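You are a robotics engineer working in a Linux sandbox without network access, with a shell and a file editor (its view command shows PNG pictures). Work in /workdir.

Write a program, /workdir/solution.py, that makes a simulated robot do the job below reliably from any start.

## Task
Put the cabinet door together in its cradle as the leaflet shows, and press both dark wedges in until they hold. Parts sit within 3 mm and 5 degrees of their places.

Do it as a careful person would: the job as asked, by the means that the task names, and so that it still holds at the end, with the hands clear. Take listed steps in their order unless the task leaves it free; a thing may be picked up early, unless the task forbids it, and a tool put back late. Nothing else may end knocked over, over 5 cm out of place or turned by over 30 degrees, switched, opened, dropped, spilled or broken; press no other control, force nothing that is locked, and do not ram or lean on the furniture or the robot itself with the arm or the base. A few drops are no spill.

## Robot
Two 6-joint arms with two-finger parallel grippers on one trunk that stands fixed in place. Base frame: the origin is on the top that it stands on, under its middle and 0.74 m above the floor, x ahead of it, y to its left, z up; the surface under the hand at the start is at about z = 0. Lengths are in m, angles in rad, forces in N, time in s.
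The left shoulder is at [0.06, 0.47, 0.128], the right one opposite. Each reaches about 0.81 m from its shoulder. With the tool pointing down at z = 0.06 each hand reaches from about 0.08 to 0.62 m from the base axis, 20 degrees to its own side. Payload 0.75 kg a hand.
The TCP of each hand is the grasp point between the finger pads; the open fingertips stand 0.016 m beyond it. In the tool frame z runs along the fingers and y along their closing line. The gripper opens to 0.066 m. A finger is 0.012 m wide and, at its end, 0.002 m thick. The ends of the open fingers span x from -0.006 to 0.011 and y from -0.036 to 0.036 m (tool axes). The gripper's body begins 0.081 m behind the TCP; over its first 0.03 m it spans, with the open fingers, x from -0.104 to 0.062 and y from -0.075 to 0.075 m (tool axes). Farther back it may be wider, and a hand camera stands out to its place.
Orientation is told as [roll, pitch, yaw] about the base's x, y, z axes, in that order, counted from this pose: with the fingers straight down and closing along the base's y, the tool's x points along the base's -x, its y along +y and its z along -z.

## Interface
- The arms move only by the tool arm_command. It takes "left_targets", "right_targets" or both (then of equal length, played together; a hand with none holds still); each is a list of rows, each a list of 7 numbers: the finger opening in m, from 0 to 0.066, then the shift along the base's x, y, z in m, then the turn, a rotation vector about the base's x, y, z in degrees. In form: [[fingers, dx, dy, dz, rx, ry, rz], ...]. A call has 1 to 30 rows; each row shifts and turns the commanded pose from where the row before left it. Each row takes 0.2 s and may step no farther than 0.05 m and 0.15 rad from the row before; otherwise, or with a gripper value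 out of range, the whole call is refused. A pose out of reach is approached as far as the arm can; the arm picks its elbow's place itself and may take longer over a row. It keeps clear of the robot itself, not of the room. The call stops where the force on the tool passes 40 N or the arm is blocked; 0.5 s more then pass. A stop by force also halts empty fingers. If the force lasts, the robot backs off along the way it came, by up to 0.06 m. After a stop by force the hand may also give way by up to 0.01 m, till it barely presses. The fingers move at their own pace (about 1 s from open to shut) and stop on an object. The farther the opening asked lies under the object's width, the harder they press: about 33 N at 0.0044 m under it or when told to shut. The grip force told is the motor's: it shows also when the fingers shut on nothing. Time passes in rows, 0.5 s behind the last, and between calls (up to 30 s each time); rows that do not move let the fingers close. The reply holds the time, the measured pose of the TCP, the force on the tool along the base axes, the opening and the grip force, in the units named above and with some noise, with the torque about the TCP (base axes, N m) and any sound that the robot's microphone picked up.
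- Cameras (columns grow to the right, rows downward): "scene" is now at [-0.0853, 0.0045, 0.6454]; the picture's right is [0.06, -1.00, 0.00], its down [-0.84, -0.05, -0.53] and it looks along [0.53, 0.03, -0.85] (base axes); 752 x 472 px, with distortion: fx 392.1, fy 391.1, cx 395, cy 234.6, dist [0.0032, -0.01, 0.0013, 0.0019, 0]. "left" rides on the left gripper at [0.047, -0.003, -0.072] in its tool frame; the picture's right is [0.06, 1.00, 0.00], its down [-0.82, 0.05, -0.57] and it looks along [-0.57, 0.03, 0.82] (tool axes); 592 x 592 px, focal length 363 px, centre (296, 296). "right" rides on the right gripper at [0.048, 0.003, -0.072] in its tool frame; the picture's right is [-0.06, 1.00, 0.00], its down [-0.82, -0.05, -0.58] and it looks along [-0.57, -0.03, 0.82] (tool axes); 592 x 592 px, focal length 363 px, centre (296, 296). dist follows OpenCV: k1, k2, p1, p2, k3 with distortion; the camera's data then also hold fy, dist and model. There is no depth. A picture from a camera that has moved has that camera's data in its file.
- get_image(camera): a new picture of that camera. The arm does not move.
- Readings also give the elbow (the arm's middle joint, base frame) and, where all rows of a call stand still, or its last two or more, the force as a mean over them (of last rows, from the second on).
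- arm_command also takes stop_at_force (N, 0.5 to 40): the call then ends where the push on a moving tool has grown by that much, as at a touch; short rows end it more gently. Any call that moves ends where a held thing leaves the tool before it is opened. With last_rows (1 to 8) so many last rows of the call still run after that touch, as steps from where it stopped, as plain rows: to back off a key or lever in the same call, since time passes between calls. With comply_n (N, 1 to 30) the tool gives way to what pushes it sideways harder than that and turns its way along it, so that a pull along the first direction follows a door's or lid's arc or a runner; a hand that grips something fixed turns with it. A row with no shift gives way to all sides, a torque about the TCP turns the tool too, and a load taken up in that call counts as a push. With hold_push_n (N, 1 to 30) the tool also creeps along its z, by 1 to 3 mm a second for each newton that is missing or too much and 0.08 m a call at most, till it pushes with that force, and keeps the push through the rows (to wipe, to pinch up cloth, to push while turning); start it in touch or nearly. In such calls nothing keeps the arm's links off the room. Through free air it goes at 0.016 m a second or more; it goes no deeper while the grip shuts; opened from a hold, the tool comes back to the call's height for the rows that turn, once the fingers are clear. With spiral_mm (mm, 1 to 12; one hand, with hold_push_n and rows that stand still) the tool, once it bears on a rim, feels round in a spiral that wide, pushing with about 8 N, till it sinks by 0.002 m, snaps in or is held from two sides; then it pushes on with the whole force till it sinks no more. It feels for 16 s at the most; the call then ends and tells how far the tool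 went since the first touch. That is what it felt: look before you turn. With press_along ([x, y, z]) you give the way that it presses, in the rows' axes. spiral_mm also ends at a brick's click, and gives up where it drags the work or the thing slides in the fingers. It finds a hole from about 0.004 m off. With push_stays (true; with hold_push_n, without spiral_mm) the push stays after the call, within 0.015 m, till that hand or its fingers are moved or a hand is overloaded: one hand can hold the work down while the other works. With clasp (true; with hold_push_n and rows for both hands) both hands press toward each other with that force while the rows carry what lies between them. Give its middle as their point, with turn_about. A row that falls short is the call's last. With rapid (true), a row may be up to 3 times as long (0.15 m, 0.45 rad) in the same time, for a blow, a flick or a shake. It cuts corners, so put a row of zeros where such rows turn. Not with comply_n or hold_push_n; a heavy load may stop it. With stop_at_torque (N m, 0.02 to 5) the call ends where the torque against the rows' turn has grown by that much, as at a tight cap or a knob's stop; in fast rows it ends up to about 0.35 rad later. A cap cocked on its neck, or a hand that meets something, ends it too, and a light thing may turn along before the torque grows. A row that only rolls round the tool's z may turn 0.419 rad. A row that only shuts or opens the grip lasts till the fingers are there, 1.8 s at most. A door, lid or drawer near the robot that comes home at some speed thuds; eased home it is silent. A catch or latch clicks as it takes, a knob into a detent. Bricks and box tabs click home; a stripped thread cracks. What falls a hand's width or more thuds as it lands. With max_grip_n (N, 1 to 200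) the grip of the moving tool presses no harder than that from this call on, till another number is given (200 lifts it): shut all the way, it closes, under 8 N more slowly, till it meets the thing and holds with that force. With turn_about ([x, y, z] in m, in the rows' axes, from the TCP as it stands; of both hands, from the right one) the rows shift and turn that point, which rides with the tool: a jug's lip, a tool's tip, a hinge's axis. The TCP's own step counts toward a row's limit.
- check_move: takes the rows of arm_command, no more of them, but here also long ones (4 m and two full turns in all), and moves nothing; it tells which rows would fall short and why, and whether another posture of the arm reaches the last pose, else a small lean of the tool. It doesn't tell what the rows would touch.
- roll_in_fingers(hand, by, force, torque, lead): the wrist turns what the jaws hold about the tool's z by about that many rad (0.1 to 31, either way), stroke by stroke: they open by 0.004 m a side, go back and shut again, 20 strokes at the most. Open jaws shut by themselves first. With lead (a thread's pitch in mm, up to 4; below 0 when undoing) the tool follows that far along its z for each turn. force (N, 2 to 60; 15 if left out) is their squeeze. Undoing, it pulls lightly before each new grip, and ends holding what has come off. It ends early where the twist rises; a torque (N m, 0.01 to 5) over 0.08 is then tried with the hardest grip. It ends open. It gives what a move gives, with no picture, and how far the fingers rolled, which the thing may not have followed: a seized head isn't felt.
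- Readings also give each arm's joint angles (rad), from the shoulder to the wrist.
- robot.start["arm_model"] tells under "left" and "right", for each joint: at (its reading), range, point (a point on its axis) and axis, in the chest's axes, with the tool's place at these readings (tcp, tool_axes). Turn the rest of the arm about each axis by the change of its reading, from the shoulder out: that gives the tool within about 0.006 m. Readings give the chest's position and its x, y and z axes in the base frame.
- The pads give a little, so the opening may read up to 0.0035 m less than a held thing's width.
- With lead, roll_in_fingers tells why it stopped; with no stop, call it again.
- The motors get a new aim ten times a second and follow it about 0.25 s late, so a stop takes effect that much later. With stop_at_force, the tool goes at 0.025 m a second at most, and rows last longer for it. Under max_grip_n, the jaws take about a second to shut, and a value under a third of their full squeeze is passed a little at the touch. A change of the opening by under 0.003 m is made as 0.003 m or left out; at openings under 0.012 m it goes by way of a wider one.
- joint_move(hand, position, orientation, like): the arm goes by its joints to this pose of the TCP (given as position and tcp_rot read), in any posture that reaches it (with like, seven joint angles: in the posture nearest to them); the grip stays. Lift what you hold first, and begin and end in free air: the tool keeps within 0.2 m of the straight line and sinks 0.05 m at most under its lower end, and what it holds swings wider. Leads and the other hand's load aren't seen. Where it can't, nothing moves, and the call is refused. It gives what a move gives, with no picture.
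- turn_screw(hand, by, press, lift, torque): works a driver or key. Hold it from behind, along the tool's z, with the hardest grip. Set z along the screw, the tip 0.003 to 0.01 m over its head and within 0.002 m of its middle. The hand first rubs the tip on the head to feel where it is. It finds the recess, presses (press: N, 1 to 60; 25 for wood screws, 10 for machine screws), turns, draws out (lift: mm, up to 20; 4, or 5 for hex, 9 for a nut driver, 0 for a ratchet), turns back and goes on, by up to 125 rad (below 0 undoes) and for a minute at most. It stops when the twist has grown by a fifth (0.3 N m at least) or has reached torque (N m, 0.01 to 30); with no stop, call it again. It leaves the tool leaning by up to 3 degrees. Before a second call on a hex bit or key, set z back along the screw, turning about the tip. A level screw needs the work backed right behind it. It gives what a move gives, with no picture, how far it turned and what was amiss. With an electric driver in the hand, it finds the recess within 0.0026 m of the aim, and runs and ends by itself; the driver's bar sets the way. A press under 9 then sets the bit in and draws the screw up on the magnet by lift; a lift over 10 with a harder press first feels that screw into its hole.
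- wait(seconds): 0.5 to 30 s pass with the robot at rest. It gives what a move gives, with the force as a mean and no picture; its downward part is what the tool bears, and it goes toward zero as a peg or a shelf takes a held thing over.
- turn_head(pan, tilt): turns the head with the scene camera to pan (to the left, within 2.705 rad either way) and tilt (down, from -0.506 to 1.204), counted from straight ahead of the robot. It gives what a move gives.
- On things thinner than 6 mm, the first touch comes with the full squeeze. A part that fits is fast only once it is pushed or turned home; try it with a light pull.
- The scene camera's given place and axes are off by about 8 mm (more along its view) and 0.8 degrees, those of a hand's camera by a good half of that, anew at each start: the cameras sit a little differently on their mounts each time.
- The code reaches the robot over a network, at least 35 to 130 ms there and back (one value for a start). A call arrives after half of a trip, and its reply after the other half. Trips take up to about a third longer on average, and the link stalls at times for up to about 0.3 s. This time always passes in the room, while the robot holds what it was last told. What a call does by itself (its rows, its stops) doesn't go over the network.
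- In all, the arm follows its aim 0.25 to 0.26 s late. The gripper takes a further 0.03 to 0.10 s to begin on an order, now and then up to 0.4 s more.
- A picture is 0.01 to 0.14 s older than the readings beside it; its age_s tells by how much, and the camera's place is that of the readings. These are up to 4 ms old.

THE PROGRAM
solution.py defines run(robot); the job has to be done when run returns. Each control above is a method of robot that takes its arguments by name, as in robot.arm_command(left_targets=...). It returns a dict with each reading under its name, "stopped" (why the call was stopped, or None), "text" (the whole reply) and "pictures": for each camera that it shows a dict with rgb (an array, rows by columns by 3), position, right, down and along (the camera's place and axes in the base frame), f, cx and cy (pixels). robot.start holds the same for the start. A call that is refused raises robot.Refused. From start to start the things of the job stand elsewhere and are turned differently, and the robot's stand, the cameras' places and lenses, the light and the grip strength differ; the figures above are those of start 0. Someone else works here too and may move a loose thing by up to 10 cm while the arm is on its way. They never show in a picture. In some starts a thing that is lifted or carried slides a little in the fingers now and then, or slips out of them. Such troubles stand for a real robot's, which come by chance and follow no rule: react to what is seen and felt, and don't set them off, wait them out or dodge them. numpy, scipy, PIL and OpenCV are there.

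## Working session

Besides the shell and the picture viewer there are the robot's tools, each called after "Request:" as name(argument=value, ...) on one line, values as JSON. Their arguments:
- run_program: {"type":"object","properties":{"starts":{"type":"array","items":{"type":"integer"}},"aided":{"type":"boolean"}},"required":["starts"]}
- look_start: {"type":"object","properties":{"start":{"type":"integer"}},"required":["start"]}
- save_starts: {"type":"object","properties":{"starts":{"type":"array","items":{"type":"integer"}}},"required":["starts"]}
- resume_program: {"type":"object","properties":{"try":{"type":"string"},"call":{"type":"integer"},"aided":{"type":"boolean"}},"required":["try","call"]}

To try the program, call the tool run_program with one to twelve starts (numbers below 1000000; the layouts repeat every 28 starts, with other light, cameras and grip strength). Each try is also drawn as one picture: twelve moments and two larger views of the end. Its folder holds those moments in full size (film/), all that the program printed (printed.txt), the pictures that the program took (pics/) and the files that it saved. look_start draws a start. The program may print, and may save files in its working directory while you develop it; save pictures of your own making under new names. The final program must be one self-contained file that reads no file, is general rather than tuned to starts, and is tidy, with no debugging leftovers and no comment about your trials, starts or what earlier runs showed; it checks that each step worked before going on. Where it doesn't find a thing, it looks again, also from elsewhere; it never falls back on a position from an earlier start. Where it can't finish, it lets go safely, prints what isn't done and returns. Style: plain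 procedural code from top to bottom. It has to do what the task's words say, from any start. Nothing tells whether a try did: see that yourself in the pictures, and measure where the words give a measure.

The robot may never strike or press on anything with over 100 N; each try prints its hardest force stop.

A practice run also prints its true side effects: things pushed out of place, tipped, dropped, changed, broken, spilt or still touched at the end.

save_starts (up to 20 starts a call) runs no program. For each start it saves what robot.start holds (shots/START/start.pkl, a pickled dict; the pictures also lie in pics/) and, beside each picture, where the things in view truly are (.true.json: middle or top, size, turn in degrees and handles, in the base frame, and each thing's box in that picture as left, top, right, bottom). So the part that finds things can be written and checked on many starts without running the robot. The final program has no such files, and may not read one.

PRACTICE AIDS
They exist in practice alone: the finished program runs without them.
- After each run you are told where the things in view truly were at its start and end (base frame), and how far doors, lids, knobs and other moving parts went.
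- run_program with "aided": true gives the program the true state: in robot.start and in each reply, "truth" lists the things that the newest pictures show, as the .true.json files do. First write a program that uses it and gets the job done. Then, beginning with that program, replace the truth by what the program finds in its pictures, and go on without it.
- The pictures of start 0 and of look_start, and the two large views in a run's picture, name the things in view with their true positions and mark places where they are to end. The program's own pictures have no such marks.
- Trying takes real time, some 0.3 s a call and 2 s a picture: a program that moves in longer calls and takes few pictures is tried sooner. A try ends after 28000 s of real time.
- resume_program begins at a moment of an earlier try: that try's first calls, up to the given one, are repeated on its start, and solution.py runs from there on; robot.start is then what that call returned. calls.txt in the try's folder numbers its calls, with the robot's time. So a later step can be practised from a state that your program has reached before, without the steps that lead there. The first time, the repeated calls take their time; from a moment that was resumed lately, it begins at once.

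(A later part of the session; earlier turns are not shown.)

```bash
cd /workdir; ls; ls src dev; wc -l src/*; cat src/a_base.py src/b_kin.py
```

```text
dev
pics
runs
shots
solution.py
src
start0
v
dev:
arms.pkl
ba.py
ba1.pkl
ba2.py
cal1.pkl
cal1.py
cal2.py
e1.py
e2.py
e3.py
e4.py
e5.py
geo0.py
kin0.py
lib.py
mont.py
rect.py
vis0.py
xlib.py
zoom.py

src:
a_base.py
b_kin.py
c_shapes.py
d_see.py
e_plan.py
f_move.py
   80 src/a_base.py
  107 src/b_kin.py
  156 src/c_shapes.py
  382 src/d_see.py
  180 src/e_plan.py
  281 src/f_move.py
 1186 total
"""Puts the cabinet door together in its cradle and presses the two wedges in.

The cradle and the racks are found first. Every later picture is fitted to
their edges, which calibrates both arms as the work goes on. Each part is then
found, picked up, measured in the hand, handed over where that gives a better
hold, steered into its place and checked there.

Poses are 4 x 4 matrices in the base frame. A part's own axes are x through
its thickness, y along the door and z upward, as it sits in the finished door.
"""
import cv2
import numpy as np
from scipy.spatial import ConvexHull
from scipy.spatial.transform import Rotation

HANDS = ("left", "right")
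OTHER = {"left": "right", "right": "left"}
OPEN = 0.066


# ---------------------------------------------------------------- poses

def rotation(vector):
    return cv2.Rodrigues(np.asarray(vector, float))[0]


def pose(axes=np.eye(3), place=(0, 0, 0)):
    result = np.eye(4)
    result[:3, :3] = axes
    result[:3, 3] = place
    return result


def shift(x=0.0, y=0.0, z=0.0):
    return pose(place=(x, y, z))


def turn(x=0.0, y=0.0, z=0.0):
    return pose(rotation((x, y, z)))


def inverse(frame):
    return pose(frame[:3, :3].T, -frame[:3, :3].T @ frame[:3, 3])


def apply(frame, points):
    return np.asarray(points) @ frame[:3, :3].T + frame[:3, 3]


def nudged(frame, change):
    """The frame shifted by change[:3] and turned about its origin by change[3:]."""
    return pose(rotation(change[3:]) @ frame[:3, :3], frame[:3, 3] + change[:3])


def difference(goal, frame):
    """The change that nudges frame onto goal."""
    spin = Rotation.from_matrix(goal[:3, :3] @ frame[:3, :3].T).as_rotvec()
    return np.r_[goal[:3, 3] - frame[:3, 3], spin]


def length(vector):
    return float(np.linalg.norm(vector))


def unit(vector):
    return np.asarray(vector, float) / length(vector)


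def spread_of(place, angle):
    """Covariance of a pose that is known to so many metres and radians."""
    return np.diag(np.r_[np.ones(3) * place, np.ones(3) * angle] ** 2)


def carried_to(origin, point):
    """Maps a small change of a body, told at origin, to the same change told at point."""
    result = np.eye(6)
    result[:3, 3:] = np.cross(np.eye(3), point - origin).T
    return result


# ---------------------------------------------------------------- arms

SIDE = {"left": -1.0, "right": 1.0}
SHOULDER = {"left": np.array([0.06, 0.47, 0.128]), "right": np.array([0.06, -0.47, 0.128])}
UPPER_ARM = np.array([0.06, 0.0, 0.3])
FOREARM, WRIST = 0.3, 0.1997
JOINT_AXIS = (2, 1, 1, 2, 1, 2)
LOWEST = np.array([-2.95, -1.7, 0.12, -2.95, -1.75, -2.95])
HIGHEST = np.array([2.95, 1.15, 3.0, 2.95, 2.12, 2.95])
TOOL_DOWN = np.diag([-1.0, 1.0, -1.0])

# An arm's errors: its base (shift, turn), its six joint zeros, its camera's mount (shift, turn).
ERROR_SPREAD = np.r_[[0.010] * 3, [0.015] * 3, 0.01, 0.012, 0.012, 0.045, 0.035, 0.045,
                     [0.005] * 3, [0.008] * 3]
NO_ERRORS = np.zeros(18)


def about(axis, angles):
    """Rotations about one of the three axes, for an array of angles."""
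    result = np.zeros(np.shape(angles) + (3, 3))
    i, j = (axis + 1) % 3, (axis + 2) % 3
    result[..., axis, axis] = 1
    result[..., i, i] = result[..., j, j] = np.cos(angles)
    result[..., j, i] = np.sin(angles)
    result[..., i, j] = -np.sin(angles)
    return result


def links(hand, joints, errors):
    """Axes and origins of the six links; the last one has its origin at the TCP."""
    joints = np.asarray(joints) + errors[6:12]
    axes = rotation(errors[3:6])
    origin = SHOULDER[hand] + errors[:3] + np.zeros(joints.shape[:-1] + (3,))
    all_axes, origins = [], []
    for k, axis in enumerate(JOINT_AXIS):
        if k == 2:
            origin = origin + axes @ UPPER_ARM
        if k in (3, 5):
            origin = origin + axes[..., 2] * (FOREARM if k == 3 else WRIST)
        axes = axes @ about(axis, joints[..., k] * (SIDE[hand] if axis == 2 else 1))
        all_axes.append(axes)
        origins.append(origin)
    return all_axes, origins


def tool_pose(hand, joints, errors):
    axes, origins = links(hand, joints, errors)
    return pose(axes[5], origins[5])


def postures(hand, tools, errors):
    """Joint readings for an array of tool poses, with the wrist either way round; NaN if none."""
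    base = rotation(errors[3:6])
    wrist = (tools[..., :3, 3] - WRIST * tools[..., :3, 2] - SHOULDER[hand] - errors[:3]) @ base
    upper, lean = length(UPPER_ARM), np.arctan2(UPPER_ARM[0], UPPER_ARM[2])
    reach = np.linalg.norm(wrist, axis=-1)
    reach = np.where((reach < upper + FOREARM - 0.004) & (reach > 0.1), reach, np.nan)
    waist = np.arctan2(wrist[..., 1], wrist[..., 0])
    rise = (np.arctan2(np.hypot(wrist[..., 0], wrist[..., 1]), wrist[..., 2])
            - np.arccos((upper ** 2 + reach ** 2 - FOREARM ** 2) / (2 * upper * reach)))
    bend = np.arccos((reach ** 2 - upper ** 2 - FOREARM ** 2) / (2 * upper * FOREARM))
    rest = np.swapaxes(base @ about(2, waist) @ about(1, rise + bend), -1, -2) @ tools[..., :3, :3]
    result = []
    for way in (1, -1):
        joints = np.stack([
            SIDE[hand] * waist, rise - lean, bend + lean,
            SIDE[hand] * np.arctan2(way * rest[..., 1, 2], way * rest[..., 0, 2]),
            way * np.arccos(np.clip(rest[..., 2, 2], -1, 1)),
            SIDE[hand] * np.arctan2(way * rest[..., 2, 1], -way * rest[..., 2, 0])], -1) - errors[6:12]
        joints[~((joints > LOWEST) & (joints < HIGHEST)).all(-1)] = np.nan
        result.append(joints)
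    return np.array(result)


def joint_slopes(hand, axes, origins, point):
    """How a frame at this point of the hand shifts and turns with each joint."""
    lines = np.array([axes[k][:, axis] * (SIDE[hand] if axis == 2 else 1) for k, axis in enumerate(JOINT_AXIS)])
    return np.c_[np.cross(lines, point - np.array(origins)), lines].T


def camera_model(arm, joints):
    """The hand camera's pose at these readings, and how it changes with the arm's errors."""
    hand, errors = arm["hand"], arm["errors"]
    axes, origins = links(hand, joints, errors)
    camera = pose(axes[5], origins[5]) @ nudged(arm["mount"], errors[12:])
    slope = np.zeros((6, 18))
    slope[:, :6] = carried_to(origins[0], camera[:3, 3])
    slope[:, 6:12] = joint_slopes(hand, axes, origins, camera[:3, 3])
    slope[:3, 12:15] = slope[3:, 15:] = axes[5]
    return camera, slope


def calibrate(arm):
    """Fits the arm's errors to all the camera poses that its pictures have given."""
    for round_ in range(5):
        weight = np.diag(ERROR_SPREAD ** -2.0)
        pull = -weight @ arm["errors"]
        for joints, seen, trust in arm["sightings"]:
            camera, slope = camera_model(arm, joints)
            miss = difference(seen, camera)
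            trust = trust / (1 + (miss @ trust @ miss / 60 if round_ > 1 else 0))
            weight += slope.T @ trust @ slope
            pull += slope.T @ trust @ miss
        arm["doubt"] = np.linalg.inv(weight)
        arm["errors"] = arm["errors"] + arm["doubt"] @ pull
```

```bash
cd /workdir; cat src/c_shapes.py src/d_see.py
```

```text
# ---------------------------------------------------------------- shapes

UNKNOWN, TABLE, GREY, WOOD, RED, BROWN, WHITE, PAPER, ROBOT = range(9)
TABLE_AREA = np.array([[-0.12, -0.57], [0.74, 0.59]])

PITCH = 0.15            # from one mortise to the next
STILE_TOP = 0.057       # of the lower stile
RAIL_BODY, RAIL_END = 0.06, 0.104
RAIL_HEIGHT = STILE_TOP + RAIL_BODY
PANEL_HEIGHT = 0.116
UPPER_HEIGHT = RAIL_HEIGHT + RAIL_BODY + 0.0225
DOOR_TOP = UPPER_HEIGHT + 0.0225
WEDGE_END = 0.024
RAILS = ("rail", "end rail", "middle rail")


def box(x0, x1, y0, y1, z0, z1):
    """Corners of a box given in millimetres."""
    return np.unique([[x, y, z] for x in (x0, x1) for y in (y0, y1) for z in (z0, z1)], axis=0) / 1000


def block(x, y, z0, z1):
    return box(-x, x, -y, y, z0, z1)


def slotted(x, y, z0, z1, slot, ends, floor=None):
    """A bar along y with slots through it, between pairs of ends, and perhaps a groove."""
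    ends = [-y, *ends, y]
    return ([box(-x, -slot, -y, y, z0, z1), box(slot, x, -y, y, z0, z1)]
            + [box(-slot, slot, a, b, *(floor or (z0, z1))) for a, b in zip(ends[::2], ends[1::2])])


def drum(radius, z0, z1, x=0.0):
    angles = (np.arange(8) + 0.5) * np.pi / 4
    return np.array([[x + radius * np.cos(a), radius * np.sin(a), z]
                     for a in angles for z in (z0, z1)]) / 1000


def solid_of(solids, material, dots=()):
    """What the ray caster needs of a union of convex solids."""
    planes = [np.unique(np.round(ConvexHull(solid).equations, 6) + 0.0, axis=0) for solid in solids]
    most = max(map(len, planes))
    corners = np.vstack(solids)
    return {"solids": solids, "material": material, "dots": np.reshape(dots, (-1, 3)) / 1000,
            "planes": np.array([np.vstack([p] + [p[:1]] * (most - len(p))) for p in planes]),
            "low": corners.min(0), "high": corners.max(0),
            "boxes": np.array([[solid.min(0), solid.max(0)] for solid in solids])}


def within(shape, points, margin=0.0):
    planes = shape["planes"]
    return ((np.einsum("sfk,pk->psf", planes[..., :3], points) + planes[..., 3]).max(2) < margin).any(1)


def shape_of(solids, material, dots=()):
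    """A solid with points along its edges, for fitting, and over its skin, for finding."""
    shape = solid_of(solids, material, dots)
    points, ways = [], []
    for solid, planes in zip(solids, shape["planes"]):
        planes = np.unique(planes, axis=0)
        on = np.abs(solid @ planes[:, :3].T + planes[:, 3]) < 3e-6
        for i, j in zip(*np.triu_indices(len(solid), 1)):
            span = length(solid[i] - solid[j])
            if (on[i] & on[j]).sum() >= 2 and span > 0.003:
                count = max(2, round(min(span, np.sqrt(span * 0.03)) / 0.002))
                steps = 0.0008 + (span - 0.0016) * (np.arange(count) + 0.5) / count
                way = (solid[i] - solid[j]) / span
                points.append(solid[j] + steps[:, None] * way)
                ways.append(np.tile(way, (count, 1)))
    points, ways = np.vstack(points), np.vstack(ways)
    across = np.cross(ways, [0.53, 0.31, 0.79])
    across /= np.linalg.norm(across, axis=1)[:, None]
    buried = sum(within(shape, points + 1e-4 * (np.cos(a) * across + np.sin(a) * np.cross(ways, across)))
                 for a in (np.arange(48) + 0.37) * np.pi / 24)
    true_edge = (np.abs(buried - 24) > 1.5) & (buried < 47)
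    ring = np.array([[np.cos(a), np.sin(a), 0] for a in np.arange(10) * np.pi / 5])
    shape["points"] = np.vstack([points[true_edge]] + [dot + 0.0038 * ring for dot in shape["dots"]])
    shape["ways"] = np.vstack([ways[true_edge]] + [np.cross([0, 0, 1], ring)] * len(shape["dots"]))
    rim = 0.004 + 0.1 * np.median(shape["high"] - shape["low"])
    cloud = np.random.default_rng(0).uniform(shape["low"] - rim, shape["high"] + rim, (12000, 3))
    shape["skin"] = cloud[within(shape, cloud) & ~within(shape, cloud, -0.004)][:120]
    shape["halo"] = cloud[within(shape, cloud, rim) & ~within(shape, cloud, 0.003)][:120]
    return shape


def rail_solids(core):
    """A rail whose wood between the two lips spans core; the rest is groove."""
    tenons = [np.vstack([block(3.75, 13.5, 60 * end, 101.2 * end), block(1.85, 11.6, 104 * end, 104 * end)])
              for end in (-1, 1)]
    lips = [box(4 * face, 10 * face, -22.5, 22.5, -60, 60) for face in (-1, 1)]
    return lips + [box(-4, 4, *core, -60, 60)] + tenons


def make_shapes():
    mortises = [middle + side for middle in (-150, 0, 150) for side in (-13.75, 13.75)]
    cradle = [box(-36, -10, -220, 220, 0, 36), box(10, 36, -220, 220, 0, 36), block(10, 200, 0, 12),
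              box(-10, 10, 200, 220, 0, 36), box(-10, 10, -220, -200, 0, 36)]
    rail_rack = slotted(25, 105, 0, 46.4, 4.1, [m + s for m in (-75, 0, 75) for s in (-14, 14)])
    panel_rack = slotted(75, 55, 0, 49, 61, [-40.3, -23.7, 23.7, 40.3])
    panel = [np.vstack([block(3.4, 56.5, -64, 64), block(0.6, 60.5, -68, 68)]),
             np.vstack([block(3.4, 49.2, -56.7, 56.7), block(8, 32.5, -40, 40)])]
    leaflet = np.vstack([block(96, 210, 0, 0), box(60, 66, -210, 210, 265, 265)])
    return {
        "cradle": shape_of(cradle, GREY, [(x, y, 36) for x in (-24, 24) for y in (-190, 0, 190)]),
        "lower stile": shape_of(slotted(10, 200, 12, 57, 4, mortises, (12, 48)), WOOD),
        "rail rack": shape_of([solid[:, [1, 0, 2]] for solid in rail_rack], WOOD),
        "panel rack": shape_of([solid[:, [1, 0, 2]] for solid in panel_rack], WOOD),
        "wedge block": shape_of([block(17, 45, 0, 21)], WOOD),
        "leaflet": shape_of([leaflet], PAPER),
        "racks": shape_of([block(10, 200, 36, 57), box(-85, 125, 275, 325, 0, 46),
                           box(-5, 105, -405, -255, 0, 49), box(-82, -48, -355, -265, 0, 21)], WOOD),
        "rail": shape_of(rail_solids((-22.5, 22.5)), WOOD),
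        "end rail": shape_of(rail_solids((-22.5, 13.5)), WOOD),
        "middle rail": shape_of(rail_solids((-13.5, 13.5)), WOOD),
        "panel": shape_of(panel, RED),
        "upper stile": shape_of(slotted(10, 200, -22.5, 22.5, 4, [-174.3, *mortises[1:5], 174.3],
                                        (-13.5, 22.5)), WOOD),
        "wedge": shape_of([np.vstack([block(3.7, 6, 24, 24), block(3.7, 3, -24, -24)])], BROWN),
        "finger": solid_of([np.vstack([box(2, 8, -0.5, 3, 17, 17), box(-26, 28, 4, 25, -46, -53),
                                       box(-21, 22, 4, 26, -76, -76)])], ROBOT),
        "gripper": solid_of([box(-22, 23, -76, 76, -101, -74), box(-39, 23, -20, 20, -136, -74),
                             box(39, 63, -11, 11, -93, -72), box(-130, -39, -24, 28, -140, -92)], ROBOT),
        "wrist": solid_of([block(26, 28, -25, 66)], ROBOT),
        "forearm": solid_of([block(30, 45, -35, 90), block(20, 22, 90, 190), block(27, 35, 190, 320)], ROBOT),
        "upper arm": solid_of([block(32, 55, -35, 70), block(20, 22, 70, 310),
                               box(-20, 90, -45, 45, 268, 332)], ROBOT),
        "arm base": solid_of([drum(112, 0, 12), drum(62, 0, 150), box(-230, 0, -60, 60, 0, 70)], ROBOT),
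        "pole": solid_of([drum(50, 0, 45), block(35, 30, 45, 130),
                          np.vstack([block(22, 20, 130, 130), box(-170, -120, -20, 20, 420, 420)])], ROBOT),
        "head": solid_of([box(-200, -40, -80, 80, 440, 720)], ROBOT),
    }


SHAPES = make_shapes()

# Where the racks stand beside the cradle, and where they hold the panels and wedges.
JIG = {"cradle": (0, 0), "lower stile": (0, 0), "rail rack": (0.02, 0.30),
       "panel rack": (0.05, -0.33), "wedge block": (-0.065, -0.31)}
STOCK = {"panel 1": ("panel rack", (-0.031, 0, 0.074)), "panel 2": ("panel rack", (0.033, 0, 0.074)),
         "wedge 1": ("wedge block", (0, 0.022, 0.028)), "wedge 2": ("wedge block", (0, -0.022, 0.028))}
STANDS = [(SHAPES["pole"], pose())] + [(SHAPES["arm base"], shift(*SHOULDER[hand][:2])) for hand in HANDS]


def hand_bodies(tool, opening):
    finger = shift(y=opening / 2)
    return [(SHAPES["finger"], tool @ finger), (SHAPES["finger"], tool @ np.diag([1, -1, 1, 1]) @ finger),
            (SHAPES["gripper"], tool)]


def arm_bodies(arm, joints=None):
    """The arm, as it stands now or in the given posture, as shapes with their poses."""
    axes, origins = links(arm["hand"], arm["joints"] if joints is None else joints, arm["errors"])
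    limbs = [(SHAPES[name], pose(axes[k], origins[k])) for name, k in (("wrist", 4), ("forearm", 2), ("upper arm", 1))]
    return hand_bodies(pose(axes[5], origins[5]), arm["width"]) + limbs


# ---------------------------------------------------------------- pictures

def cast(bodies, eye, rays):
    """Depth, material, surface normal and body number of what each ray meets first."""
    depth = np.where(rays[:, 2] < -1e-6, -eye[2] / np.minimum(rays[:, 2], -1e-6), 9.0)
    ground = (eye + rays * depth[:, None])[:, :2]
    on_table = (depth < 5) & ((ground > TABLE_AREA[0]) & (ground < TABLE_AREA[1])).all(1)
    material = np.where(on_table, TABLE, UNKNOWN)
    normal = np.tile([0.0, 0.0, 1.0], (len(rays), 1))
    owner = np.full(len(rays), -1)
    for number, (shape, frame) in enumerate(bodies):
        start, ways = (eye - frame[:3, 3]) @ frame[:3, :3], rays @ frame[:3, :3] + 1e-12
        one, two = (shape["low"] - start) / ways, (shape["high"] - start) / ways
        near, far = np.minimum(one, two).max(1), np.maximum(one, two).min(1)
        met = np.nonzero((near <= far) & (far > 0) & (near < depth))[0]
        if not len(met):
            continue
        planes = shape["planes"]
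        slope = (ways[met] @ planes[..., :3].reshape(-1, 3).T).reshape(len(met), *planes.shape[:2])
        slope[np.abs(slope) < 1e-12] = 1e-12
        cuts = -(planes[..., :3] @ start + planes[..., 3]) / slope
        entries = np.where(slope < 0, cuts, -9)
        face, entry = entries.argmax(2), entries.max(2)
        entry[(entry > np.where(slope > 0, cuts, 9).min(2)) | (entry <= 0)] = 99
        solid = entry.argmin(1)
        rows = np.nonzero(entry.min(1) < depth[met])[0]
        met, solid = met[rows], solid[rows]
        depth[met], material[met], owner[met] = entry[rows, solid], shape["material"], number
        normal[met] = planes[solid, face[rows, solid], :3] @ frame[:3, :3].T
        for dot in shape["dots"]:
            material[met[np.linalg.norm(start + ways[met] * depth[met, None] - dot, axis=1) < 0.0038]] = WHITE
    return depth, material, normal, owner


def view_of(picture):
    """A picture without lens distortion, with its camera's told pose."""
    rgb, focus = picture["rgb"], picture["f"]
    centre = np.array([picture["cx"], picture["cy"]]) - 0.5
    if picture.get("dist") is not None:
        lens = np.array([[focus, 0, centre[0]], [0, picture.get("fy", focus), centre[1]], [0, 0, 1]])
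        ideal = np.array([[focus, 0, centre[0]], [0, focus, centre[1]], [0, 0, 1]])
        maps = cv2.initUndistortRectifyMap(lens, np.array(picture["dist"], float), None, ideal,
                                           rgb.shape[1::-1], cv2.CV_32FC1)
        rgb = cv2.remap(rgb, *maps, cv2.INTER_CUBIC, borderMode=cv2.BORDER_REPLICATE)
    u, _, v = np.linalg.svd(np.array([picture["right"], picture["down"], picture["along"]]).T)
    return {"image": cv2.GaussianBlur(rgb.astype(np.float32), (0, 0), 0.6), "focus": focus, "centre": centre,
            "size": np.array(rgb.shape[1::-1]), "pose": pose(u @ v, picture["position"]), "robot": []}


def project(view, points):
    seen = (points - view["pose"][:3, 3]) @ view["pose"][:3, :3]
    return seen[..., :2] / np.maximum(seen[..., 2:], 1e-4) * view["focus"] + view["centre"], seen[..., 2]


def rays_of(view, pixels):
    return np.c_[(pixels - view["centre"]) / view["focus"], np.ones(len(pixels))] @ view["pose"][:3, :3].T


def look_through(view, bodies, pixels):
    return cast(bodies + view["robot"], view["pose"][:3, 3], rays_of(view, pixels))


def in_frame(view, pixels, depth):
    return (depth > 0.02) & ((pixels > 3) & (pixels < view["size"] - 4)).all(-1)


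def colours_at(view, pixels):
    column, row = np.clip(np.round(pixels).astype(int), 0, view["size"] - 1).T
    return view["image"][row, column]


def table_colour(view, bodies):
    """Logarithm of the bare table's colour in this view, or None if too little of it shows."""
    pixels = np.mgrid[8:view["size"][0]:16, 8:view["size"][1]:16].reshape(2, -1).T.astype(float)
    colours = np.log(colours_at(view, pixels[look_through(view, bodies, pixels)[1] == TABLE]) + 4)
    if len(colours) < 80:
        return None
    warmth, light = colours[:, 0] - colours[:, 2], colours.mean(1)
    alike = (np.abs(warmth - warmth[:, None]) < 0.07) & (np.abs(light - light[:, None]) < 0.15)
    return np.median(colours[alike[alike.sum(1).argmax()]], 0)


# Per material: least and most warmth and redness against the table's colour, and its brightness.
LOOKS = np.array([[-9, 9, -9, 9, 0.5], [-0.3, 0.11, -9, 9, 0.62], [0.06, 0.36, -9, 9, 0.42],
                  [0.37, 9, -9, 0.145, 0.85], [0.6, 9, 0.17, 9, 0.55], [0.45, 9, 0.125, 0.23, 0.3],
                  [0.05, 0.45, -9, 9, 1.1], [0.07, 0.36, -9, 9, 1.1], [-9, 9, -9, 9, 0.15]])


def off_colour(view, colours, material):
    """How far these colours lie outside the material's range; not above zero if within it."""
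    tint = np.log(colours + 4) - view["table"]
    warmth = tint[..., 0] - tint[..., 2]
    redness = tint[..., 0] - tint[..., 1] - 0.33 * warmth
    looks = np.moveaxis(LOOKS[material], -1, 0)
    glare = np.where(colours[..., 0] > 247, 0.3, 0.0)
    return np.maximum(np.maximum(looks[0] - warmth - glare, warmth - looks[1]),
                      np.maximum(looks[2] - redness - glare, redness - looks[3]))


# ---------------------------------------------------------------- fitting edges

def edge_samples(view, bodies, numbers, gap):
    """Points about gap pixels apart on those edges of the numbered bodies that should show."""
    points = np.vstack([apply(bodies[n][1], bodies[n][0]["points"]) for n in numbers])
    ways = np.vstack([bodies[n][0]["ways"] @ bodies[n][1][:3, :3].T for n in numbers])
    pixels, depth = project(view, points)
    along = (project(view, points + 1e-4 * ways)[0] - pixels) / 1e-4
    scale = np.linalg.norm(along, axis=1)
    kept = np.nonzero(in_frame(view, pixels, depth) & (scale * depth > 0.15 * view["focus"])
                      & (np.arange(len(points)) * 0.618034 % 1 < scale * 0.002 / gap))[0]
    kept = kept[look_through(view, bodies, pixels[kept])[0] > depth[kept] - 4e-4]
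    across = along[kept, ::-1] * [1, -1] / scale[kept, None]
    far, sides, normal, _ = look_through(view, bodies, np.vstack([pixels[kept] - 1.3 * across,
                                                                  pixels[kept] + 1.3 * across]))
    far, sides, normal = far.reshape(2, -1), sides.reshape(2, -1), normal.reshape(2, -1, 3)
    light = np.log(LOOKS[sides, 4] * (0.62 + 0.38 * np.maximum(normal[..., 2], -0.5)))
    flat = ((sides[0] == sides[1]) & ((normal[0] * normal[1]).sum(1) > 0.98)
            & (np.abs(far[0] - far[1]) < 0.003 + 0.01 * depth[kept]))
    shows = ~flat & ~((sides == ROBOT) & (far < depth[kept] + 0.003)).any(0)
    step = np.where((sides != UNKNOWN).all(0), light[1] - light[0], 0)
    return {"points": points[kept][shows], "pixels": pixels[kept][shows], "depth": depth[kept][shows],
            "across": across[shows], "sides": sides[:, shows], "step": step[shows]}


def edge_slopes(view, samples, centre):
    """Pixels that each sample moves across its edge as the body is nudged about centre."""
    ray = (samples["pixels"] - view["centre"]) / view["focus"]
    pull = np.c_[samples["across"], -(samples["across"] * ray).sum(1)] * view["focus"] / samples["depth"][:, None]
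    pull = pull @ view["pose"][:3, :3].T
    return np.c_[pull, np.cross(samples["points"] - centre, pull)]


def edges_near(view, samples, reach):
    """Offsets and worths of the likeliest picture edges within reach pixels of each sample."""
    steps = np.arange(-2 * reach - 5, 2 * reach + 6) * 0.5
    line = samples["pixels"][:, None] + steps[:, None] * samples["across"][:, None]
    colours = 0
    for aside in (-1.5, 0, 1.5):
        spots = (line + aside * (samples["across"][:, ::-1] * [-1, 1])[:, None]).astype(np.float32)
        colours = colours + cv2.remap(view["image"], spots[..., 0], spots[..., 1], cv2.INTER_LINEAR,
                                      borderMode=cv2.BORDER_REPLICATE) / 3
    light = colours.mean(2)
    change = colours[:, 6:-2] - colours[:, 2:-6]
    contrast = np.sqrt((change ** 2).mean(2))
    strength = contrast / (np.maximum(light[:, :-8], light[:, 8:]) * 0.7 + 45)
    worth = strength / (strength + 0.08) * np.clip(strength / 0.04 - 0.5, 0, 1)
    for side, part in zip(samples["sides"], (np.s_[:, :-8], np.s_[:, 8:])):
        wrong = off_colour(view, colours[part], side[:, None]) - 2 / (light[part] + 3)
        worth *= np.clip(1 - wrong / 0.15, 0.05, 1)
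    shaded = (samples["sides"][0] == samples["sides"][1]) | (samples["sides"] == WHITE).any(0)
    reverse = (np.abs(samples["step"]) > 0.25)[:, None] & (change.mean(2) * samples["step"][:, None] < 0)
    worth *= np.where(reverse, np.where(shaded, 0.3, 0.7)[:, None], 1)
    before, here, after = contrast[:, :-2], contrast[:, 1:-1], contrast[:, 2:]
    worth = worth[:, 1:-1] * ((here >= before) & (here > after))
    offsets = steps[5:-5] + 0.25 * np.clip((before - after) / np.minimum(before - 2 * here + after, -1e-6), -1, 1)
    best = np.argsort(-worth, axis=1)[:, :3 + reach // 10]
    return np.take_along_axis(offsets, best, 1), np.take_along_axis(worth, best, 1)


def best_change(slopes, offsets, worth, root, reach, rng):
    """Anneals toward the change, among those that root allows, that puts most samples on edges."""
    moves = (slopes @ root).astype(np.float32)
    steps = np.arange(-2 * reach, 2 * reach + 1, dtype=np.float32) * 0.5
    gaps = (steps[None, None] - offsets.T[..., None].astype(np.float32)) ** 2
    rows = np.arange(len(moves)) * len(steps)
    tries = np.vstack([np.zeros(6), rng.normal(size=(1500, 6)) * rng.uniform(0.5, 1.3, (1500, 1))])
    stiffness = moves.T @ moves / len(moves)
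    width = max(np.sqrt(np.trace(stiffness)) / 3, 1.0)
    while True:
        table = (np.exp(gaps * np.float32(-0.5 / width ** 2)) * worth.T[..., None]).max(0).ravel()
        scatter = np.linalg.cholesky(np.linalg.inv(stiffness / (0.6 * width) ** 2 + 4 * np.eye(6)))
        for _ in range(2):
            cells = np.clip((tries.astype(np.float32) @ moves.T * 2 + 2 * reach + 0.5).astype(int), 0, 4 * reach)
            best = tries[np.argsort(0.002 * (tries ** 2).sum(1) - table[cells + rows].mean(1))[:40]]
            tries = np.vstack([best, np.repeat(best, 12, 0)
                               + rng.normal(size=(480, 6)) @ scatter.T * rng.uniform(0.2, 1, (480, 1))])
        if width <= 1:
            return root @ best[0]
        width = max(width * 0.65, 1.0)


def align(gather, start, doubt, rng):
    """Fits a pose to picture edges. gather(pose, gap) lists (view, samples, slopes) for that pose.

    Gives the pose, the weight of what was seen, and the share of the outline that was found.
    """
    frame, root, prior = start, np.linalg.cholesky(doubt), np.linalg.inv(doubt)
    unseen = {"pose": start, "weight": np.zeros((6, 6)), "support": 0.0, "worth": 0.0, "count": 0}
    for share, width in ((1, 0), (0.35, 0), (0, 2.5), (0, 1.4), (0, 1)):
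        seen = [item for item in gather(frame, 8 if share else 3) if len(item[2])]
        if sum(len(item[2]) for item in seen) < 8:
            return unseen
        slopes = np.vstack([item[2] for item in seen])
        blur = np.sqrt(((slopes @ root * share) ** 2).sum(1).mean())
        if share and blur < 1.2:
            continue
        reach = int(min(90, 3 * blur + 5))
        offsets, worth = map(np.vstack, zip(*(edges_near(view, samples, reach) for view, samples, _ in seen)))
        if share:
            frame = nudged(frame, best_change(slopes, offsets, worth, root * share, reach, rng))
            continue
        nearest = (worth * np.exp(-0.5 * (offsets / width) ** 2)).argmax(1)[:, None]
        offsets, worth = np.take_along_axis(offsets, nearest, 1)[:, 0], np.take_along_axis(worth, nearest, 1)[:, 0]
        change = np.zeros(6)
        for _ in range(4):
            trust = worth / (1 + ((offsets - slopes @ change) / (0.5 * width)) ** 2) ** 2
            weight = slopes.T @ (slopes * trust[:, None])
            change = np.linalg.solve(weight + prior, slopes.T @ (trust * offsets) - prior @ difference(frame, start))
        frame = nudged(frame, change)
    worth = worth * (np.abs(offsets - slopes @ change) < 1.2)
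    sides = np.hstack([item[1]["sides"] for item in seen])
    outline = (sides[0] != sides[1]) & (sides != UNKNOWN).all(0)
    return {"pose": frame, "weight": weight, "worth": float(worth.mean()), "count": int(outline.sum()),
            "support": float((worth[outline] > 0.2).sum() / (outline.sum() + 3))}


def fit_camera(view, fixed, others, start, doubt, rng):
    """Fits the view's pose to the fixed bodies."""
    def gather(frame, gap):
        moved = {**view, "pose": frame}
        samples = edge_samples(moved, fixed + others, range(len(fixed)), gap)
        return [(moved, samples, -edge_slopes(moved, samples, frame[:3, 3]))]
    return align(gather, start, doubt, rng)


def fit_body(views, shape, others, start, doubt, rng):
    """Fits one body's pose to several views."""
    def gather(frame, gap):
        each = [edge_samples(view, [(shape, frame)] + others, [0], gap) for view in views]
        return [(view, samples, edge_slopes(view, samples, frame[:3, 3])) for view, samples in zip(views, each)]
    return align(gather, start, doubt, rng)


def showing(view, points, others):
    """Share of the points that lie in the picture and are not hidden."""
    pixels, depth = project(view, points)
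    shown = in_frame(view, pixels, depth)
    shown[shown] = look_through(view, others, pixels[shown])[0] > depth[shown] - 0.002
    return shown.mean()


def clearest(views, body, others, count):
    """The views that show the body best, from directions that differ."""
    ways = np.array([view["pose"][:3, 3] - body[1][:3, 3] for view in views])
    far = np.linalg.norm(ways, axis=1)
    worth = np.array([showing(view, apply(body[1], body[0]["skin"][:40]), others) for view in views]) ** 2 / far ** 0.5
    ways = ways / far[:, None]
    chosen = []
    while len(chosen) < count and worth.max() > 0:
        chosen.append(views[worth.argmax()])
        worth = worth * np.minimum(np.linalg.norm(ways - ways[worth.argmax()], axis=1) / 0.6, 1)
    return chosen


# ---------------------------------------------------------------- finding loose things

def silhouette(view, bodies):
    mask = np.zeros(view["size"][::-1], np.uint8)
    for shape, frame in bodies:
        for solid in shape["solids"]:
            pixels, depth = project(view, apply(frame, solid))
            if depth.max() > 0.01 and depth.min() > -0.01:
                corners = cv2.convexHull(np.clip(pixels, -20000, 20000).round().astype(np.int32))
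                cv2.fillConvexPoly(mask, corners, 1)
    return cv2.dilate(mask, np.ones((3, 3), np.uint8)) > 0


def evidence(view, material, known):
    """Per pixel: 1 for the material where nothing known explains it, -2 where it can't be, else about 0."""
    image = view["image"]
    bare = off_colour(view, image, TABLE) <= 0
    match = off_colour(view, image, material) <= 0
    if material in (GREY, PAPER):
        match &= (np.log(image + 4).mean(2) > view["table"].mean() + 0.1) == (material == PAPER)
    coarse = np.mgrid[2:view["size"][0]:4, 2:view["size"][1]:4].T
    ground = cast([], view["pose"][:3, 3], rays_of(view, coarse.reshape(-1, 2)))[1].reshape(coarse.shape[:2])
    ground = cv2.resize(ground, tuple(view["size"].tolist()), interpolation=cv2.INTER_NEAREST) == TABLE
    same = [body for body in known if body[0]["material"] in (material, PAPER)]
    result = np.where(bare, -2.0, 0.3 if material in (GREY, PAPER) else -0.5).astype(np.float32)
    result[silhouette(view, known)] = 0
    result[match] = ((ground | (material == PAPER)) & ~silhouette(view, same))[match]
    result[silhouette(view, view["robot"])] = 0
    result[[0, -1]] = result[:, [0, -1]] = 0
    return result


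def votes(views, maps, points):
    """Each view's evidence for these points."""
    result = []
    for view, found in zip(views, maps):
        seen = (points - view["pose"][:3, 3].astype(np.float32)) @ view["pose"][:3, :3].astype(np.float32)
        pixels = seen[..., :2] * (view["focus"] / np.maximum(seen[..., 2:], 1e-3)) + (view["centre"] + 0.5)
        pixels = np.clip(pixels, 0, view["size"] - 1).astype(np.int32)
        result.append(found[pixels[..., 1], pixels[..., 0]])
    return np.array(result)


def agreement(ballots):
    return ballots.sum(0) / ((ballots != 0).sum(0) + 0.15 * len(ballots))


def likely_poses(views, shape, known, upright, count, rng):
    """Different poses in which the shape fills the unexplained patches of its colour."""
    maps = [evidence(view, shape["material"], known) for view in views]
    seeds = []
    for view, found in zip(views, maps):
        pixels = np.argwhere(found == 1)[:, ::-1]
        rays = rays_of(view, pixels[rng.permutation(len(pixels))[:2000]])
        rays = rays[rays[:, 2] < -0.1]
        heights = rng.uniform(0.003, 0.03, len(rays)) * rng.choice([1, 1, 1, 3, 8], len(rays))
        seeds.append(view["pose"][:3, 3] + rays * ((heights - view["pose"][2, 3]) / rays[:, 2])[:, None])
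    seeds = np.vstack(seeds).astype(np.float32)
    seeds = seeds[((seeds[:, :2] > TABLE_AREA[0]) & (seeds[:, :2] < TABLE_AREA[1])).all(1)]
    seeds = seeds[agreement(votes(views, maps, seeds)) > 0.5]
    if not len(seeds):
        return []
    size = shape["high"] - shape["low"]
    corners = np.vstack(shape["solids"])
    rests = [np.eye(3)] if upright else [rotation((0, np.pi / 2, 0)), rotation((np.pi / 2, 0, 0)), np.eye(3)]
    rests = np.array([rest for rest in rests if upright or np.abs(rest[2] @ size) < 0.15])
    total = 4000
    leans = (rng.random((total, 1)) < 0.4) & (not upright)
    axes = (Rotation.from_rotvec(rng.normal(size=(total, 3)) * [0.2, 0.2, 0] * leans).as_matrix()
            @ about(2, rng.uniform(-1, 1, total) * (1.2 if upright else np.pi)) @ rests[rng.integers(len(rests), size=total)])
    places = seeds[rng.integers(len(seeds), size=total)] - np.einsum(
        "nij,nj->ni", axes, shape["skin"][rng.integers(len(shape["skin"]), size=total)] * 0.6)
    places[:, 2] *= (rng.random(total) < 0.4) & (not upright)
    family = np.arange(total)
    rounds = 16
    for step, keep, samples in zip(np.geomspace(1, 0.08, rounds), np.geomspace(100, 16, rounds).astype(int),
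                                   np.geomspace(30, 120, rounds).astype(int)):
        places[:, 2] = np.maximum(places[:, 2], -(axes[:, 2] @ corners.T).min(1))
        points = np.vstack([shape["skin"][:samples], shape["halo"][:samples]])
        ballots = votes(views, maps, (points @ np.swapaxes(axes, 1, 2) + places[:, None]).astype(np.float32))
        score = agreement(ballots[..., :samples]).mean(1) + 0.4 * (ballots[..., samples:].min(0) < 0).mean(1)
        score -= ((places[:, :2] < TABLE_AREA[0]) | (places[:, :2] > TABLE_AREA[1])).any(1)
        order = np.argsort(-score)
        chosen = []
        for index in order[np.sort(np.unique(family[order], return_index=True)[1])]:
            alike = np.abs(np.einsum("nij,ij->nj", axes[chosen], axes[index])).min(1, initial=1) > 0.96
            if not (alike & (np.linalg.norm(places[chosen] - places[index], axis=1) < 0.1 * size.max())).any():
                chosen.append(index)
            if len(chosen) == keep:
                break
        best = [(pose(axes[index], places[index]), score[index]) for index in chosen[:count]]
        family = np.repeat(np.arange(len(chosen)), 20)
        axes, places = axes[chosen][family], places[chosen][family]
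        change = rng.normal(size=(len(family), 6)) * step * (rng.random((len(family), 6)) < 0.45)
        change[::20] = 0
        slide = np.einsum("nij,nj->ni", axes, change[:, :3] * (0.15 * size + 0.008))
        spin = np.einsum("nij,nj->ni", axes, change[:, 3:] * 0.03 / (np.sqrt(size @ size - size ** 2) + 0.04))
        level = (rng.random(len(family)) < 0.4) | upright
        slide[level, 2] = spin[level, :2] = 0
        axes, places = Rotation.from_rotvec(spin).as_matrix() @ axes, places + slide
    return best


def own_spread(frame, place, angle):
    """Like spread_of, with the doubts given along the frame's own axes."""
    axes = np.kron(np.eye(2), frame[:3, :3])
    return axes @ spread_of(place, angle) @ axes.T


def find(views, shape, known, rng, upright=False):
    """The best fit of the shape to the things in these views that are not yet known, or None."""
    size = shape["high"] - shape["low"]
    lever = np.sqrt(size @ size - size ** 2)
    best = None
    for frame, score in likely_poses(views, shape, known, upright, 6, rng):
        chosen = clearest(views, (shape, frame), known, 4)
        if score < 0.2 or (best and score < best["score"] - 0.15) or not chosen:
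            break
        for share in (1, 0.5):
            doubt = own_spread(frame, share * (0.004 + 0.03 * size), share * 0.012 / (lever + 0.02))
            found = fit_body(chosen, shape, known, frame, doubt, rng)
            frame = found["pose"]
        found.update(score=score, merit=found["support"] + found["worth"] + score)
        if not best or found["merit"] > best["merit"]:
            best = found
    return best
```

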